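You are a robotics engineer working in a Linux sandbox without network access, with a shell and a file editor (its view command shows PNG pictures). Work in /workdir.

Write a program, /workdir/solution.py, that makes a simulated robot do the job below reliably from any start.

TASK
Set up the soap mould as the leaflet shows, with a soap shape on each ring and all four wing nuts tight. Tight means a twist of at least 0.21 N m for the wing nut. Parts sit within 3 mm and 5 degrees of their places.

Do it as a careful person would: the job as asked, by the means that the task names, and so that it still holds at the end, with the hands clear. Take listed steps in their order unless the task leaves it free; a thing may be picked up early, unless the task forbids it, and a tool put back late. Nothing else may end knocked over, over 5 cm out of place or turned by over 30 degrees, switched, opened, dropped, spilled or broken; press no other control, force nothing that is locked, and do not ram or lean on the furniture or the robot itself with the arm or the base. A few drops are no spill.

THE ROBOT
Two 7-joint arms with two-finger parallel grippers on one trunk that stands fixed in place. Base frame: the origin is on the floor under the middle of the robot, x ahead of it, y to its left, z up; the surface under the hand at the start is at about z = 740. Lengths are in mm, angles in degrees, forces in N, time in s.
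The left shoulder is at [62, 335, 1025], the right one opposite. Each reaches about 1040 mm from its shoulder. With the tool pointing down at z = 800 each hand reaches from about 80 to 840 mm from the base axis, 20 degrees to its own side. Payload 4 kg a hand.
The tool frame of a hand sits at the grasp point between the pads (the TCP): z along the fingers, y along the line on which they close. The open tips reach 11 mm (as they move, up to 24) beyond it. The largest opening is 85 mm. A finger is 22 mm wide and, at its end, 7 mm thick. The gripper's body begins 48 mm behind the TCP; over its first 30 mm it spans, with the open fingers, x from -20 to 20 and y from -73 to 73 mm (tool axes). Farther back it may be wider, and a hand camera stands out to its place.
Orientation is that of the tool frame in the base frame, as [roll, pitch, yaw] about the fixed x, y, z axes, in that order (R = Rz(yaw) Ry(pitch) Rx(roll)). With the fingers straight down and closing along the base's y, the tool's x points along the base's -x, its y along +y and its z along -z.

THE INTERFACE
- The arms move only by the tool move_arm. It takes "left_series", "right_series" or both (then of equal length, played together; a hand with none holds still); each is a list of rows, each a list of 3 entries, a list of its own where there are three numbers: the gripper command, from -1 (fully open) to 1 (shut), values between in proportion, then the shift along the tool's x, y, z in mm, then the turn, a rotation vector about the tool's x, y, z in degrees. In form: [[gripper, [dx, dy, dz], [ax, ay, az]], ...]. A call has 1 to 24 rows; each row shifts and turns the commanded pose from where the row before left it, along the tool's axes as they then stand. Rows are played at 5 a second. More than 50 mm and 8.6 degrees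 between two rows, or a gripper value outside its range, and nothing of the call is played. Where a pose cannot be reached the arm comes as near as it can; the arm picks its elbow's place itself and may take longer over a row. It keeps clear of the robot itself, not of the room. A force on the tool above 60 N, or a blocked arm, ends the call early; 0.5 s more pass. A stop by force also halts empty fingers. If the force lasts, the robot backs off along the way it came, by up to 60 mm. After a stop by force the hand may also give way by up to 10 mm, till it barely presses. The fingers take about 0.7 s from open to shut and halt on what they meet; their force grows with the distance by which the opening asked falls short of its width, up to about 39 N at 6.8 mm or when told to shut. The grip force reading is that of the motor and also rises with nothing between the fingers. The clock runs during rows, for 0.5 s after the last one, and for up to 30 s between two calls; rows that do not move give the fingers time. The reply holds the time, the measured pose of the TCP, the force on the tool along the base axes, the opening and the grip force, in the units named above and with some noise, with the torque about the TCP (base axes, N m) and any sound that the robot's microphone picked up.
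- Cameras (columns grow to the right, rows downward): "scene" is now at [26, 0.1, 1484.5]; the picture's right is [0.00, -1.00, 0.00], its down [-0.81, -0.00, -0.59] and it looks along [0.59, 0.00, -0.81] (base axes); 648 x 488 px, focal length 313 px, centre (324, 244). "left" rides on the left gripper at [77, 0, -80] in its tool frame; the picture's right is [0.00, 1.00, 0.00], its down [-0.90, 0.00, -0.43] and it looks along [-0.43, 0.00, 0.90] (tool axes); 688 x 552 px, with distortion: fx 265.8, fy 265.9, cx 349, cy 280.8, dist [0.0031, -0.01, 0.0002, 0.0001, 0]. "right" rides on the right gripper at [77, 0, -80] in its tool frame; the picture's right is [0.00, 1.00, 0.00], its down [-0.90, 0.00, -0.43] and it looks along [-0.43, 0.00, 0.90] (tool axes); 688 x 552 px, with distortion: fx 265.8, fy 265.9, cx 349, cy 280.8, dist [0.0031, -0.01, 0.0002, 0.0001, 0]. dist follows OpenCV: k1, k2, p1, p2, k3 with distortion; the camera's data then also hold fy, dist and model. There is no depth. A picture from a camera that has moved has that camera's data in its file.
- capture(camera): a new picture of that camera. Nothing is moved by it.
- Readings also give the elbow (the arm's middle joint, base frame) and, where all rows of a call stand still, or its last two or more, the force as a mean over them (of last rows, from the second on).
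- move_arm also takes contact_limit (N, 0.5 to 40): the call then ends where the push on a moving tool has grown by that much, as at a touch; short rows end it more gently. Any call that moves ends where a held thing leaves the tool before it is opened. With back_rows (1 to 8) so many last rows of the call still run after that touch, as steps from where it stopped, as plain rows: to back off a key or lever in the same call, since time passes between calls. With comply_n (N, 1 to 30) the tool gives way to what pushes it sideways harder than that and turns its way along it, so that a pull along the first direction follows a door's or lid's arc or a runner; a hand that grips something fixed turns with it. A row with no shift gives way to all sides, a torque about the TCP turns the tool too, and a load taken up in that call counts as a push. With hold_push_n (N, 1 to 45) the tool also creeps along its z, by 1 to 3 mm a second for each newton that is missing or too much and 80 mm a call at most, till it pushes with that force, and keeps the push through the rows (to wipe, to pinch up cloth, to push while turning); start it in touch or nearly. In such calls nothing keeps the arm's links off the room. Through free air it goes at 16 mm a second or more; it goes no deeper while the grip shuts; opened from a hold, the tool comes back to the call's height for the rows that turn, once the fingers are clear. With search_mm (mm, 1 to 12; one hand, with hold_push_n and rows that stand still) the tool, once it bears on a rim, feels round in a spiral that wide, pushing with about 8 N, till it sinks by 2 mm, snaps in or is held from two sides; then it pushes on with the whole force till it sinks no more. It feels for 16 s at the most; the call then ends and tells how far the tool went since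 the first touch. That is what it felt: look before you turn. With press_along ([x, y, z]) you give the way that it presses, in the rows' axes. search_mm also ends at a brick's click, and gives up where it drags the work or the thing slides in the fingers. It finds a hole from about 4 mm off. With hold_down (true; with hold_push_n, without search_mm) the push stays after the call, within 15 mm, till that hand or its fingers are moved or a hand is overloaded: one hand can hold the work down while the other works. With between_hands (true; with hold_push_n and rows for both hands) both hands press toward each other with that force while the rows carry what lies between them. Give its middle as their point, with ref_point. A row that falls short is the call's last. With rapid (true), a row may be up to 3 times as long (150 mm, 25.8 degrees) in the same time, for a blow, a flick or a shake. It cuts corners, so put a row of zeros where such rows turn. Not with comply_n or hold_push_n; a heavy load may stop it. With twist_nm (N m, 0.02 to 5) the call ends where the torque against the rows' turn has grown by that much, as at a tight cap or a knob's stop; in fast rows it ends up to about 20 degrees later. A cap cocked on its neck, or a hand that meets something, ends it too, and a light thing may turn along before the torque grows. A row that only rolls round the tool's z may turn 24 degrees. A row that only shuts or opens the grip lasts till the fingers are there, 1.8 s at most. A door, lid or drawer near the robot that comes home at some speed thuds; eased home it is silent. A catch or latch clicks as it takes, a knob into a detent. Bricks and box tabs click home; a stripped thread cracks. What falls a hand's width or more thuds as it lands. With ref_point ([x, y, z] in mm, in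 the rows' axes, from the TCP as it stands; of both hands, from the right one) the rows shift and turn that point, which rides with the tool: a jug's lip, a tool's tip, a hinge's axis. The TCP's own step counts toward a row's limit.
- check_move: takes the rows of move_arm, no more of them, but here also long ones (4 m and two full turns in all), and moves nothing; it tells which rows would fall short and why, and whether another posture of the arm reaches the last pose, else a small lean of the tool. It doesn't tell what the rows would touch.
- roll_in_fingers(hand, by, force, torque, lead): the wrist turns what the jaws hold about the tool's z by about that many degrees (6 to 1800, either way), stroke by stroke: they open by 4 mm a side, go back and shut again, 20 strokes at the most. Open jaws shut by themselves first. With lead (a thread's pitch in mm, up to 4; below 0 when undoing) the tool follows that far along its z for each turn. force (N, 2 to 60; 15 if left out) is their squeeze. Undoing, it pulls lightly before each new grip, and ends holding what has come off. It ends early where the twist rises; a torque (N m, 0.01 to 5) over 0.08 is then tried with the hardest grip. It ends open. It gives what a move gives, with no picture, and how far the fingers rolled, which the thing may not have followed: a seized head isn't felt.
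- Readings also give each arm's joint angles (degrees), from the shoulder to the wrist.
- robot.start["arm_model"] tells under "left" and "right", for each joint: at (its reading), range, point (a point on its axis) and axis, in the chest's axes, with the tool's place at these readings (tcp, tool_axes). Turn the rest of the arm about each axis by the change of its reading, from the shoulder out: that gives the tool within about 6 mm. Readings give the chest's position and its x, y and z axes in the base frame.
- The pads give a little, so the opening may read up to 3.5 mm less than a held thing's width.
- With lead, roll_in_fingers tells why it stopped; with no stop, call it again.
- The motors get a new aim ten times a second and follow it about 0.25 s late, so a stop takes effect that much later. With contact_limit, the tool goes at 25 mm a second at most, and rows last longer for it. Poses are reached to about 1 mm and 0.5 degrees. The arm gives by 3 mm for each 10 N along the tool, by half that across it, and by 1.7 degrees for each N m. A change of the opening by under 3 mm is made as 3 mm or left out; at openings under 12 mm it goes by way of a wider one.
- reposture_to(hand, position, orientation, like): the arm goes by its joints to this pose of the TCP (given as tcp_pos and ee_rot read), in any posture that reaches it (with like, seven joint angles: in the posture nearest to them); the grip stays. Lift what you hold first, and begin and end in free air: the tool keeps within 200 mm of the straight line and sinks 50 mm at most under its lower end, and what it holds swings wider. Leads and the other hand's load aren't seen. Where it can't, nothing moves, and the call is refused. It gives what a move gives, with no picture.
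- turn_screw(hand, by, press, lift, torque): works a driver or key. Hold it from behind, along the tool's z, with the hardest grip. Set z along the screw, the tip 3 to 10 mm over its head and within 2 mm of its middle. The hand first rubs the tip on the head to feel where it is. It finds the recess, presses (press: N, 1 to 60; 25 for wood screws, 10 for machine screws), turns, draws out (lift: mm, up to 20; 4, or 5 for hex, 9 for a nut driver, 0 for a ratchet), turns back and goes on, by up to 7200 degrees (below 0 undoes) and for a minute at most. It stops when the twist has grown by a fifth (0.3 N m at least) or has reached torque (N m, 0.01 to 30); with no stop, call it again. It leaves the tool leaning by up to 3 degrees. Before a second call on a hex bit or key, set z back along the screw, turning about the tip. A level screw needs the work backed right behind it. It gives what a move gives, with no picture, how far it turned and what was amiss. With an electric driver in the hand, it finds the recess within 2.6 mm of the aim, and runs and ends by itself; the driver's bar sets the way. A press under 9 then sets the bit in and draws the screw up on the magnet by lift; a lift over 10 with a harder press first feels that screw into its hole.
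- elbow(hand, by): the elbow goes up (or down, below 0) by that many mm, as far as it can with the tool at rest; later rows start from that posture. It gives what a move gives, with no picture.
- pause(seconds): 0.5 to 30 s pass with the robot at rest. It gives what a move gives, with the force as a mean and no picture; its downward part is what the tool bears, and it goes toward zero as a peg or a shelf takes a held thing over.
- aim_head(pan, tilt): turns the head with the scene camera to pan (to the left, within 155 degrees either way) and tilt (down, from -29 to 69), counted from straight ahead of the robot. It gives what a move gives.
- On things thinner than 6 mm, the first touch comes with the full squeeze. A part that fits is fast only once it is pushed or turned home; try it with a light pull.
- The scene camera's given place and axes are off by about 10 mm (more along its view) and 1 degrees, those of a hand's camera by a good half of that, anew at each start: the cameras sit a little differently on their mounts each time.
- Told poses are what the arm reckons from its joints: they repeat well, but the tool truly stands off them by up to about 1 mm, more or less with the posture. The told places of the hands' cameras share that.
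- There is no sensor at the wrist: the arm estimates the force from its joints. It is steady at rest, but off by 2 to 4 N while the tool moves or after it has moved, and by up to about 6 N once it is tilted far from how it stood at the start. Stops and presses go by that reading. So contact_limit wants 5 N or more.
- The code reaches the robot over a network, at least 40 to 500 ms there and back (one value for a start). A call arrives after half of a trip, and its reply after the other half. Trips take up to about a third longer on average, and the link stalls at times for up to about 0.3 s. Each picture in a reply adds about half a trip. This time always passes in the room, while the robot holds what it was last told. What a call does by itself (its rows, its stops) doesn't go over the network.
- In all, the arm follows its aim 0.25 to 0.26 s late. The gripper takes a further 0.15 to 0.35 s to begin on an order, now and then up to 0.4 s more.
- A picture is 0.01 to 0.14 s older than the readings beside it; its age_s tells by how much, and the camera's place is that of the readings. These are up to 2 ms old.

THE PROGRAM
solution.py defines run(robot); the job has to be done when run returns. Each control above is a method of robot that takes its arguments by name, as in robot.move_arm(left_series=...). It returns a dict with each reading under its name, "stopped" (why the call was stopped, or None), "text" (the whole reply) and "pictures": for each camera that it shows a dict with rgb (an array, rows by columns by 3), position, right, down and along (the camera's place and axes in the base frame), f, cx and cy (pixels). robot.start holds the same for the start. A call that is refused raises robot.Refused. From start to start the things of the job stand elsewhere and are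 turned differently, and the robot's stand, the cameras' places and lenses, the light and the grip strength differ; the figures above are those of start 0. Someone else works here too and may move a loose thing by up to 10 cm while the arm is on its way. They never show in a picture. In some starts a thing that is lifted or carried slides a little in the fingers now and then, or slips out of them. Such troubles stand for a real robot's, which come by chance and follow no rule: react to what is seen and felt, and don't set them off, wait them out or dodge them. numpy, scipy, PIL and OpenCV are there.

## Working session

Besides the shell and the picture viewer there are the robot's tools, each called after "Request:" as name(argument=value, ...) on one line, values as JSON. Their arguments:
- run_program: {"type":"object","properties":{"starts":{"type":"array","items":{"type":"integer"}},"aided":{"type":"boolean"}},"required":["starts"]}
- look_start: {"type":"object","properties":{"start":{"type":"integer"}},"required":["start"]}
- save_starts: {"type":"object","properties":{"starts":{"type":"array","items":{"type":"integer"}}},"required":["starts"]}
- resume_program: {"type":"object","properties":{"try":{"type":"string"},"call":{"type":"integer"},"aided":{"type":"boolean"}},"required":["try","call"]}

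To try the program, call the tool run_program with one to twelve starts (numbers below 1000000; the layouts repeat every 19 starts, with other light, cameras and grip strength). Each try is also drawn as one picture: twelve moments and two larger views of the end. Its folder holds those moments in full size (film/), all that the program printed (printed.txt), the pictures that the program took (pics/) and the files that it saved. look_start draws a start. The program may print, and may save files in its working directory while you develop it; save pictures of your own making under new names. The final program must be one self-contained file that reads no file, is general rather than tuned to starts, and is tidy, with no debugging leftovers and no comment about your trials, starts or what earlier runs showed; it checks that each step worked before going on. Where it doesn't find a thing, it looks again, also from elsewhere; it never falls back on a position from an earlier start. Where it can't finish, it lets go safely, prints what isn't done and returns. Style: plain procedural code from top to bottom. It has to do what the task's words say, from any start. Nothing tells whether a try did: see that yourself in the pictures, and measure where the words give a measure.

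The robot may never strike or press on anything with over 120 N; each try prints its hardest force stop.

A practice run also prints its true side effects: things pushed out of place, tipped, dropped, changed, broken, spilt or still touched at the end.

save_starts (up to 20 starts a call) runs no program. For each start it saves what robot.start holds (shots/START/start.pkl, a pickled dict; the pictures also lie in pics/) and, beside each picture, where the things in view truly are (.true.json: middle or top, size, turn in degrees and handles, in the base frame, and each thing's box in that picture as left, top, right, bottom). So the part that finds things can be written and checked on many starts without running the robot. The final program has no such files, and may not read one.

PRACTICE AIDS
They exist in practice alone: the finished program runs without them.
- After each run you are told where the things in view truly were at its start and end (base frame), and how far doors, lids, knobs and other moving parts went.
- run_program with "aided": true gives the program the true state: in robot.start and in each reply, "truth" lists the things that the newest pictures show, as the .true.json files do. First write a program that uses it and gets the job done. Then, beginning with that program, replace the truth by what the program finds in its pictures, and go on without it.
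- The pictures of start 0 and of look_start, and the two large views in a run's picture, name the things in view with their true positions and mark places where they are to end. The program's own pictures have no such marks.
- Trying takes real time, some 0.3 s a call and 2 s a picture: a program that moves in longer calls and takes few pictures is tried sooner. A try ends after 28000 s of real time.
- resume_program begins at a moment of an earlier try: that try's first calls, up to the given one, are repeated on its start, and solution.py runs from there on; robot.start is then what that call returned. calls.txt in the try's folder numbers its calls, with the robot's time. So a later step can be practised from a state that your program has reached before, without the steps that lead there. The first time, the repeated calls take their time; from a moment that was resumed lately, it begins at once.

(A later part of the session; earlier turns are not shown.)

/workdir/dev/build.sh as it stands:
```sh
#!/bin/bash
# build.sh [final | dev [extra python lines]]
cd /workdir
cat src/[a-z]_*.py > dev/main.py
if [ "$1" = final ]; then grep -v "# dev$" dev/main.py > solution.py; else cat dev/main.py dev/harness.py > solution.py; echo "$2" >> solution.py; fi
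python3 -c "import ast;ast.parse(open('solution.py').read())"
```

```bash
cd /workdir && sed -n 1500,2060p solution.py
```

```text
    points, options = apply(body['pose'], frame_points(body['kind'])), []
    tips = (middle[2] + points[:, 2].max()) / 2
    turns, lengths = (range(0, 360, 30), (8, 16, 24)) if is_small(body['kind']) else ((0, 180), (30, 60))
    for turn, length in product(turns, lengths):
        shift = apply(frame(yaw=yaw + turn), (length, 0, 0))
        way = np.array([gaps_to(points + share * shift, around) for share in np.linspace(0, 1, 5)])
        if way.min() > min(way[0].min(), 0) - 3 and beyond_table(middle + shift) < max(beyond_table(middle), 0):
            for hand, side in product(HANDS, range(0, 360, 90)):
                tool = tool_frame((*middle[:2], tips + finger_tip(0)), yaw + side)
                easy = min(ease(hand, pose, 0, around) for pose in (tool, shifted(tool, shift)))
                if easy > 0:
                    options.append((np.sqrt(np.clip(way[-1], 0, 30)).mean() + easy / 500, hand, tool, shift))
    if not options:
        raise Trouble('the %s is out of reach' % body['kind'])
    return max(options, key=lambda option: option[0])[1:]


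# ---------------------------------------------------------------- taking and setting parts

# How far from and how high over a plate the other hand's camera may watch it, and with what lean.
WATCH_POSTS = ((350, 240, -15), (370, 240, -28), (420, 220, -12), (450, 220, -15))


def sink(robot, hand, body, goal, height):
    """Lowers the held part to this height over its goal, or till it meets something. Tells its height then."""
    start, home = arms[hand]['tool'], (goal @ inverse(body['held']))[2, 3]
    move(robot, hand, raised(start, home + height - start[2, 3]), 2.5, contact_limit=8)
    return arms[hand]['tool'][2, 3] - home


def release(robot, hand):
    arms[hand]['load'] = None
    if arms[hand]['grip'] == 1:
        set_grip(robot, hand, arms[hand]['width'] + 7)
    move(robot, hand, raised(arms[hand]['tool'], np.clip(CARRY + 60 - arms[hand]['tool'][2, 3], 0, HOVER)), 15)
    set_grip(robot, hand, 85)


def line_up(robot, hand, body, goal):
    """Brings the held part's underside to this pose. The joints stick against small turns, so
    a tilt is left as it is, and a turn is made by way of a larger one."""
    for _ in range(6):
        now = arms[hand]['tool'] @ body['held']
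        shift, turn = goal[:3, 3] - now[:3, 3], np.degrees(twist_between(now, goal)[5])
        askew = abs(np.radians(turn)) * size_of(body['kind']) > 0.28
        if not askew and np.hypot(*shift[:2]) < 0.4 and abs(shift[2]) < 1.5:
            break
        shift[:2] *= 0.7
        turns = (np.sign(turn) * -1.0, 0.7 * turn) if askew else (0,)
        follow(robot, hand, [twisted(now, np.r_[shift, 0, 0, np.radians(by)]) @ inverse(body['held']) for by in turns])


def watch(robot, hand, target):
    """Posts this hand's camera to see an upright plate from the side. False if there is no room."""
    busy = arms[OTHER[hand]]
    other_arm, options = footprint(OTHER[hand], busy['joints'], busy['tool']), []
    for direction, (reach, height, lean) in product(range(0, 360, 15), WATCH_POSTS):
        broadside = abs(np.sin(np.radians(direction - yaw_of(target))))
        pose = with_camera_at(apply(frame(target[:3, 3], direction), (reach, 0, height)), direction, lean)
        off_trunk = pose[0, 3] > (230 if abs(pose[1, 3]) < 330 else 150)
        if broadside > 0.45 and SIDE[hand] * (pose[1, 3] - target[1, 3]) > 0 and off_trunk:
            score = ease(hand, pose, 85, things, other_arm)
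            if score > 25:
                options.append((score + 15 * broadside - 0.3 * max(0, reach - 370), pose))
    if options:
        arms[hand]['parked'] = False
        if not glide(robot, hand, way_to(hand, max(options, key=lambda option: option[0])[1])):
            return True
    park(robot, hand)
    return False


def side_view(robot, hand, held):
    """A picture from the watching hand, its pose set right by the mould in it; none if that does not show."""
    view, seen = look(robot, hand), [dict(t) for t in mould()]
    sweep([view], seen, [held], 5, 1)
    support = fit([view], seen, [held], (5, 5, 2, 0.2, 0.2, 3))
    view['pose'] = all_of('base')[0]['pose'] @ inverse(seen[0]['pose']) @ view['pose']
    return [view] if support > 0.45 else []


def measure_in_hand(views, body):
    """Updates how the part sits in the fingers, and tells how well it is seen there. The hand's own
    camera, whose view comes first, tells little of its height and tilt."""
    tool, results = views[0]['tool'], []
    trials = [(0, 0, (1, 1, 0, 0, 0, 1) if len(views) == 1 else (3, 1, 3, 0, 3, 1))]
    if len(views) > 1 or body['kind'] not in RACKED:
        trials += [(shift, turn, (3, 1, 3, 0, 3, 1)) for shift, turn in ((8, 6), (14, 22), (24, 8))]
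    for shift, turn, slack in trials:
        seen = thing(body['kind'], tool @ body['held'])
        if shift:
            sweep(views[-1:], [seen], others(body), shift, turn, tool[:, [2, 0, 1, 3]])
        fit(views, [seen], others(body), slack, (5, 3, 2, 1.5, 1.5), tool)
        support = np.mean([fit([view], [dict(seen)], others(body), np.zeros(6), (1.5,)) for view in views])
        results.append((support - 0.06 * (shift > 0) - 0.005 * apart(seen['pose'], tool @ body['held']), seen))
    support, seen = max(results, key=lambda result: result[0])
    body.update(pose=seen['pose'], held=inverse(tool) @ seen['pose'])
    return support


def take(robot, body, grip):
    """Grips and lifts the part. False if it is found to lie otherwise than the grip was chosen for."""
    hand, hold, kind = grip['hand'], grip['hold'], body['kind']
    travel(robot, hand, raised(body['pose'] @ hold, HOVER))
    if not has_fallen(body):
        support, seen = measure(kind, body['pose'], [look(robot, hand)], others(body))
        if support < 0.5:
            raise Trouble('the %s is not where it was' % kind)
        change, body['pose'] = distance(body['pose'], seen['pose'], 60), seen['pose']
        if change > 8:
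            return False
    arms[hand]['grip'], above = grip_for(grip['width'] + SPARE), grip['depth'] + 14
    check(move(robot, hand, raised(body['pose'] @ hold, above), 15))
    support = fit([look(robot, hand)], [body], others(body), (1, 1, 0, 0, 0, 1))
    if support < 0.45:
        raise Trouble('the %s is not where it was' % kind)
    move(robot, hand, raised(body['pose'] @ hold, above - 6))
    move(robot, hand, body['pose'] @ hold, 4, contact_limit=8)
    if distance(arms[hand]['tool'], body['pose'] @ hold, 0) > 3:
        raise Trouble('the fingers met something beside the %s' % kind)
    opening = arms[hand]['width']
    set_grip(robot, hand, 0)
    if abs(arms[hand]['width'] - grip['width']) > grip['tolerance']:
        set_grip(robot, hand, opening)
        raise Trouble('the %s is not square in the fingers' % kind)
    body.update(held=inverse(hold), taken_from=body['pose'])
    arms[hand]['load'] = body
    if move(robot, hand, raised(arms[hand]['tool'], 20), 7):
        raise Trouble('the %s did not come up' % kind)
    return True


def set_down(robot, hand, body, spot):
    travel(robot, hand, raised(spot @ inverse(body['held']), 50))
    line_up(robot, hand, body, raised(spot, 40))
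    sink(robot, hand, body, spot, -6)
    release(robot, hand)
    body['pose'] = spot


def hand_over(robot, body, second):
    """Passes a plate that one hand holds by its edges to the other, which takes it by its faces."""
    taker, giver = second['hand'], OTHER[second['hand']]
    travel(robot, giver, second['meeting'] @ inverse(body['held']))
    body['pose'] = arms[giver]['tool'] @ body['held']
    arms[taker].update(parked=False, grip=grip_for(second['width'] + MEETING_SPARE))
    check(glide(robot, taker, way_to(taker, backed(body['pose'] @ second['hold'], MEETING_WAY))))
    support = fit([look(robot, hand) for hand in HANDS], [body], [], ANYHOW, (20, 12, 8, 5, 3, 2, 1.5))
    if support < 0.4:
        raise Trouble('the %s is not to be seen in the fingers' % body['kind'])
    tool, opening = body['pose'] @ second['hold'], arms[taker]['width']
    check(move(robot, taker, backed(tool, 50), 15))
    stopped = move(robot, taker, tool, 4, contact_limit=8)
    if not stopped:
        set_grip(robot, taker, 0)
    taken = not stopped and 2 < arms[taker]['width'] < second['width'] + 6
    leaver = giver if taken else taker
    set_grip(robot, leaver, 70 if taken else opening)
    move(robot, leaver, backed(arms[leaver]['tool'], MEETING_WAY), 15)
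    set_grip(robot, leaver, 85)
    if not taken:
        raise Trouble('the %s cannot be handed over' % body['kind'])
    body.update(held=inverse(second['hold']), taken_from=second['goal'])
    arms[giver]['load'], arms[taker]['load'] = None, body


def relay(robot, body, grip):
    """Brings the held part to a free spot, and sees how it lies there."""
    set_down(robot, grip['hand'], body, grip['goal'])
    forget(body)
    take_stock(robot, body['kind'], middle_of(body)[:2])


def drag(robot, body):
    """Presses the shut fingers on a part that cannot be gripped, drags it into the open and sees how it lies there."""
    hand, tool, shift = choose_drag(body)
    arms[hand]['grip'] = grip_for(0)
    travel(robot, hand, raised(tool, 40))
    move(robot, hand, raised(tool, -15), 2.5, contact_limit=6)
    move(robot, hand, raised(arms[hand]['tool'], -2))
    move(robot, hand, shifted(arms[hand]['tool'], shift), 4, contact_limit=15)
    move(robot, hand, raised(arms[hand]['tool'], 20), 7)
    release(robot, hand)
    forget(body)
    take_stock(robot, body['kind'], (middle_of(body) + shift)[:2])


def see_held(robot, hand, body, watched):
    """Measures the mould and the held part in fresh pictures."""
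    view = look(robot, hand)
    body['pose'] = view['tool'] @ body['held']
    seen = fit([view], mould(), [body], ON_MOULD)
    if seen < 0.45:
        raise Trouble('the mould is not where it was')
    held = measure_in_hand([view] + (side_view(robot, OTHER[hand], body) if watched else []), body)
    if held < 0.4:
        raise Trouble('the %s is not to be seen in the fingers' % body['kind'])
    return view


def aim(robot, hand, body, anchor, place, height, watched):
    """Brings the held part level and this high over its place, as the cameras see it."""
    for _ in range(6):
        view = see_held(robot, hand, body, watched)
        if anchor['kind'] == 'stud':
            fit([view], [anchor], [body], (1.5, 1.5, 0, 0, 0, 0))
        goal = raised(anchor['pose'] @ place, height)
        error = twist_between(body['pose'], goal)
        if np.linalg.norm(error[:3]) < 4 and np.linalg.norm(error[3:5]) * max(size_of(body['kind']), 55) < 3:
            return
        if move(robot, hand, goal @ inverse(body['held']), 5, contact_limit=10):
            check(move(robot, hand, raised(arms[hand]['tool'], 10)))
    raise Trouble('the %s cannot be held still over its place' % body['kind'])


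def wiggle(robot, hand, size):
    """Sinks slowly while swaying along and across the part, so that an end that has caught slips in."""
    start = arms[hand]['tool']
    phases = np.linspace(0, 2 * np.pi, 25)[1:]
    shifts = np.c_[0.8 * size * np.sin(2 * phases), size * np.sin(3 * phases), -phases]
    poses = [shifted(start, shift) for shift in apply(frame(yaw=yaw_of(start)), shifts)]
    stopped = follow(robot, hand, poses, contact_limit=12)
    if stopped:
        move(robot, hand, raised(start, arms[hand]['tool'][2, 3] - start[2, 3] + 1))


def feel_home(robot, hand, body, goal, entry):
    """Lowers the held part to its place. False if it stays caught on the way."""
    line_up(robot, hand, body, raised(goal, entry + 5))
    if body['kind'] in SOAPS:
        return sink(robot, hand, body, goal, -3) < 20
    for height, size in ((entry - 2, 1.5), (-3, 1.5), (-3, 2.2), (-3, 3)):
        if sink(robot, hand, body, goal, height) < 5:
            return True
        wiggle(robot, hand, size)
    return sink(robot, hand, body, goal, -3) < 5


def feel_onto_stud(robot, hand, nut, goal, entry):
    """Taps the held nut on the stud's top till its hole slips over it, and lowers it to the thread."""
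    for offset in ((0, 0), (1.3, 0), (-1.3, 0), (0, 1.3), (0, -1.3)):
        line_up(robot, hand, nut, shifted(goal, (*offset, entry + 4)))
        if sink(robot, hand, nut, goal, entry - 4.5) < entry - 2.2:
            start = arms[hand]['tool']
            wiggle(robot, hand, 1)
            return sink(robot, hand, nut, goal, -3) < 3 and apart(start, arms[hand]['tool']) < 2.5
    return False


def misses(body, goal):
    """How far the part, as last measured, is beside its goal, over it at its higher end, and turned."""
    miss = twist_between(goal, body['pose'])
    return np.array([np.hypot(*miss[:2]), miss[2] + np.hypot(*miss[3:5]) * size_of(body['kind']),
                     0 if body['kind'] == 'wing nut' else np.degrees(abs(miss[5]))])


def see_standing(robot, hand, body, anchor, place):
    """Measures the mould, and the part at the height of its place. Tells how well it is seen there."""
    view = look(robot, hand)
    body['pose'] = anchor['pose'] @ place
    fit([view], mould(), [body], ON_MOULD)
    body['pose'] = anchor['pose'] @ place
    if body['kind'] == 'wing nut':
        body['pose'] = measure('wing nut', body['pose'], [view], mould(), shift=3)[1]['pose']
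    elif body['kind'] in SOAPS:
        sweep([view], [body], mould(), 8, 8)
    support = fit([view], [body], mould(), (2, 2, 0, 0, 0, 2))
    return support


def centre_soap(robot, hand, body, anchor, place):
    """Shifts a held soap that stands on the liner till it is seen in the middle of its ring."""
    for _ in range(4):
        if see_standing(robot, hand, body, anchor, place) < 0.45:
            return False
        if all(misses(body, anchor['pose'] @ place) < (1.1, 1, 2)):
            break
        body['held'] = inverse(arms[hand]['tool']) @ body['pose']
        move(robot, hand, raised(arms[hand]['tool'], 5))
        line_up(robot, hand, body, raised(anchor['pose'] @ place, 4))
        sink(robot, hand, body, anchor['pose'] @ place, -2.5)
    return True


def went_home(robot, hand, body, anchor, place, entry, watched):
    """One try at bringing the held part down on its place."""
    height, feel = (25, feel_onto_stud) if body['kind'] == 'wing nut' else (5, feel_home)
    aim(robot, hand, body, anchor, place, entry + height, watched)
    if not feel(robot, hand, body, anchor['pose'] @ place, entry):
        return False
    if body['kind'] in SOAPS:
        return centre_soap(robot, hand, body, anchor, place)
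    if watched:
        see_held(robot, hand, body, watched)
    return not watched or all(misses(body, anchor['pose'] @ place) < (4, 7, 4))


def put(robot, body, grip, anchor, entry):
    """Sets the held part on its place. entry: how far over that its underside first meets the mould."""
    hand, kind, place = grip['hand'], body['kind'], inverse(anchor['pose']) @ grip['goal']
    high = max(entry + 40, TABLE + STUD_TOP + 35 - grip['goal'][2, 3])
    travel(robot, hand, raised(grip['goal'] @ inverse(body['held']), high))
    watched = not is_small(kind) and watch(robot, OTHER[hand], raised(grip['goal'], entry + 20))
    for _ in range(3):
        if went_home(robot, hand, body, anchor, place, entry, watched):
            break
        depth = (anchor['pose'] @ place @ inverse(body['held']))[2, 3] + entry + 25 - arms[hand]['tool'][2, 3]
        check(move(robot, hand, raised(arms[hand]['tool'], depth), 6))
    else:
        raise Trouble('the %s does not go home' % kind)
    release(robot, hand)
    if see_standing(robot, hand, body, anchor, place) < 0.45 or any(misses(body, anchor['pose'] @ place) > (2.4, 1, 4)):
        raise Trouble('the %s has not stayed in its place' % kind)
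    body.update(placed=True, place=inverse(all_of('base')[0]['pose']) @ anchor['pose'] @ place)
    if kind != 'wing nut':
        body['pose'] = anchor['pose'] @ place


def free_hands(robot):
    """Puts back what a hand holds, notes where it has lost something, and draws the hands up."""
    for hand in HANDS:
        body = arms[hand]['load']
        if body and arms[hand]['width'] < 2:
            body['pose'] = arms[hand]['tool'] @ body['held']
            forget(body)
        if body and arms[hand]['width'] >= 2:
            set_down(robot, hand, body, body['taken_from'])
        elif arms[hand]['grip'] > -1:
            release(robot, hand)


def recover(robot, kind, body):
    """Frees the hands, and finds the mould and the part again."""
    for _ in range(2):
        with suppress(Trouble):
            free_hands(robot)
    find_mould_anew(robot)
    pose = body['pose'] if body else last_seen.get(kind, all_of('base')[0]['pose'])
    take_stock(robot, kind, pose[:2, 3])


def set_part(robot, kind, anchor, place, entry):
    """Sets a part of this kind on a place given in the anchor's frame."""
    turns = range(0, 360, 45 if kind == 'wing nut' else PARTS[kind]['period'])
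    for _ in range(10):
        body = None
        try:
            goals = [anchor['pose'] @ place @ frame(yaw=turn) for turn in turns]
            at_hand = [t for t in loose(kind) if has_fallen(t) or t['pose'][2, 3] > TABLE + RACK + 4] or loose(kind)
            if not at_hand:
                raise Trouble('no %s is to be seen' % kind)
            options = [(grip, t) for t in at_hand for grip in [choose_grip(t, goals)] if grip]
            relays = [] if options else [(grip, t) for t in at_hand for grip in [choose_relay(t, goals)] if grip]
            if not options + relays:
                body = at_hand[0]
                drag(robot, body)
                continue
            grip, body = max(options + relays, key=lambda option: option[0]['score'])
            if not take(robot, body, grip):
                continue
            direct = grip if options else None
            if 'second' in grip:
                grip = grip['second']
                hand_over(robot, body, grip)
                direct = kind.endswith('divider') and best_grip([[grip]], goals, others(body))
            if direct:
                return put(robot, body, direct, anchor, entry)
            relay(robot, body, grip)
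        except Trouble as trouble:
            print('Trying again: %s.' % trouble)
            recover(robot, kind, body)
    raise Trouble('the %s cannot be set' % kind)


# ---------------------------------------------------------------- tightening the nuts

TIGHT = 0.5         # N m: over twice what is asked, as the arm reads a twist only roughly
WIDE = 44.0         # an opening that clears a nut's wings
PITCH = 1.0


def wound(hand):
    """How far the hand is turned clockwise from having its camera away from the shoulder."""
    return SIDE[hand] * present_turn(hand)


def nut_grip(hand, nut, turn):
    """The tool's pose on the nut's hub, wound this far."""
    spot = (*nut['pose'][:2, 3], TABLE + CLAMP_TOP + 4 + finger_tip(HUB))
    return tool_frame(spot, bearing(hand, tool_frame(spot, 0)) - turn)


def spun(hand, by, height):
    """The way of a clockwise turn about the fingers that ends at this height."""
    start = arms[hand]['tool']
    return steps_to(start, twisted(start, (0, 0, height - start[2, 3], 0, 0, -np.radians(by))), -by)


def snug(robot, hand, idle):
    """Turns on in small steps while the nut resists. True once it resists with the twist wanted.
    idle: what the twist reads with nothing to turn."""
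    twists = []
    while wound(hand) < 160 and len(twists) < 22 and (len(twists) < 4 or np.mean(twists[-3:]) > 0.12):
        play(robot, hand, [[STILL, [0.0, 0.0, 4.0]], [STILL, STILL], [STILL, STILL]])
        twists.append(arms[hand]['twist'] - idle)
        if len(twists) > 2 and np.mean(twists[-3:]) > TIGHT:
            return True
    return False


def run_down(robot, hand, nut):
    """Turns the nut between the open fingers by half turns. True once it is tight."""
    height, idle = arms[hand]['tool'][2, 3], []
    for _ in range(24):
        idle.append(arms[hand]['twist'])
        set_grip(robot, hand, 0)
        if abs(arms[hand]['width'] - HUB) > 3:
            return False
        start = wound(hand)
        resists = follow(robot, hand, spun(hand, np.clip(80 - start, 30, 180), height - 1.5), twist_nm=0.35)
        nut['sunk'] += PITCH * (wound(hand) - start) / 360
        if resists and snug(robot, hand, np.median(idle)):
            return True
        if wound(hand) > 10:
            set_grip(robot, hand, WIDE)
            check(glide(robot, hand, spun(hand, -180, height)))
    return False


def see_nut(robot, hand, nut):
    """Measures the mould and the nut on its stud."""
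    travel(robot, hand, raised(nut_grip(hand, nut, -90), 50))
    view = look(robot, hand)
    if fit([view], mould(), [], ON_MOULD) < 0.45:
        raise Trouble('the mould is not where it was')
    height = TABLE + max(THREAD - nut['sunk'], CLAMP_TOP)
    support, seen = measure('wing nut', raised(nut['pose'], height - nut['pose'][2, 3]), [view], others(nut), 2)
    if support < 0.5:
        raise Trouble('a wing nut is not to be seen on its stud')
    nut['pose'] = seen['pose']


def tighten(robot, nut):
    around = loose(*KIT) + all_of('leaflet')
    hand = max(HANDS, key=lambda hand: min(ease(hand, nut_grip(hand, nut, turn), WIDE, around)
                                           for turn in range(-100, 141, 30)))
    nut['sunk'] = 0.0
    for _ in range(4):
        try:
            see_nut(robot, hand, nut)
            grip = nut_grip(hand, nut, wrap(yaw_of(nut_grip(hand, nut, -70)) - yaw_of(nut['pose']), 180) - 70)
            arms[hand]['grip'] = grip_for(WIDE)
            travel(robot, hand, raised(grip, 25))
            check(move(robot, hand, grip, 4, contact_limit=8))
            if not run_down(robot, hand, nut):
                raise Trouble('a wing nut does not get tight')
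            if nut['sunk'] < THREAD - CLAMP_TOP - 2:
                raise Trouble('a wing nut binds before it is down')
            set_grip(robot, hand, WIDE)
            release(robot, hand)
            nut['tight'] = True
            return see_nut(robot, hand, nut)
        except Trouble as trouble:
            print('Trying again: %s.' % trouble)
            set_grip(robot, hand, WIDE)
            release(robot, hand)
            find_mould_anew(robot)
    raise Trouble('a wing nut cannot be tightened')


# ---------------------------------------------------------------- the job


def inspect(robot):
    """Looks the mould over from two sides. What is not in its place counts as loose again."""
    base = all_of('base')[0]
    find_mould_anew(robot)
    hand = 'left' if base['pose'][1, 3] > 0 else 'right'
    views = [look_from(robot, hand, apply(base['pose'], (aside, 30, 250))) for aside in (45, -45)]
    fit(views, mould(), [], ON_MOULD)
    for body in [t for t in all_of(*KIT) if t['placed'] and t['kind'] != 'wing nut']:
        seen = thing(body['kind'], base['pose'] @ body['place'])
        support = fit(views, [seen], others(body), (2, 2, 0, 0, 0, 2))
        if support < 0.35 or any(misses(seen, base['pose'] @ body['place']) > (2.8, 1, 4.7)):
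            body['placed'] = False


def set_soaps(robot, plan):
    """Sets a soap on each ring that lacks one, till the mould is seen to be right."""
    base = all_of('base')[0]
    for _ in range(3):
        for kind, place in plan:
            if not any(t['placed'] and apart(t['place'], place) < 5 for t in all_of(kind)):
                set_part(robot, kind, base, place, 45)
        inspect(robot)
        if not loose(*SOAPS):
            return


def assemble(robot):
    survey(robot)
    plan = read_leaflet(robot)
    base = all_of('base')[0]
    for y, yaw in ((-90, 0), (90, 180)):
        set_part(robot, 'long wall', base, frame((0, y, FLOOR), yaw), STUD_TOP - FLOOR)
    for x, yaw in ((97, 90), (-97, -90)):
        set_part(robot, 'end wall', base, frame((x, 0, FLOOR), yaw), 40)
    set_part(robot, 'long divider', base, frame((0, 0, LINER)), 40)
    for x in (31, -31):
        set_part(robot, 'cross divider', base, frame((x, 0, LINER), 90), 40)
    set_soaps(robot, plan)
    for x in (112, -112):
        set_part(robot, 'clamp bar', base, frame((x, 0, RIM), 90), STUD_TOP - RIM)
    things.extend(thing('stud', base['pose'] @ frame((x, y, CLAMP_TOP)), placed=True) for x, y in STUDS)
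    for stud in all_of('stud'):
        set_part(robot, 'wing nut', stud, frame((0, 0, THREAD - CLAMP_TOP)), STUD_TOP - THREAD)
    for nut in all_of('wing nut'):
        tighten(robot, nut)
    set_soaps(robot, plan)


def left_undone():
    unset = {kind: count - sum(t['placed'] for t in all_of(kind)) for kind, count in KIT.items()}
    slack = KIT['wing nut'] - sum('tight' in nut for nut in all_of('wing nut'))
    return ['%d x %s to set' % (count, kind) for kind, count in unset.items() if count] + (
        ['%d x wing nut to tighten' % slack] if slack else [])


def run(robot):
    try:
        wake(robot)
        assemble(robot)
    except (Trouble, robot.Refused) as trouble:
        print('Giving up: %s.' % trouble)
    with suppress(Trouble, robot.Refused):
        free_hands(robot)
    for hand in HANDS:
        with suppress(Trouble, robot.Refused):
            park(robot, hand)
    undone = left_undone()
    print('Not done: %s.' % ', '.join(undone) if undone else 'Done: the mould is set up and its nuts are tight.')
```

```bash
cd /workdir && cp -r src dev/src_032 && dev/build.sh dev "VERBOSE=True" && tail -3 solution.py && df -h /workdir | tail -1
```

```text
    for hand in HANDS: arms[hand].setdefault('load',None)
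    return r
VERBOSE=True
/dev/vda        252G   16G   66G  20% /
```

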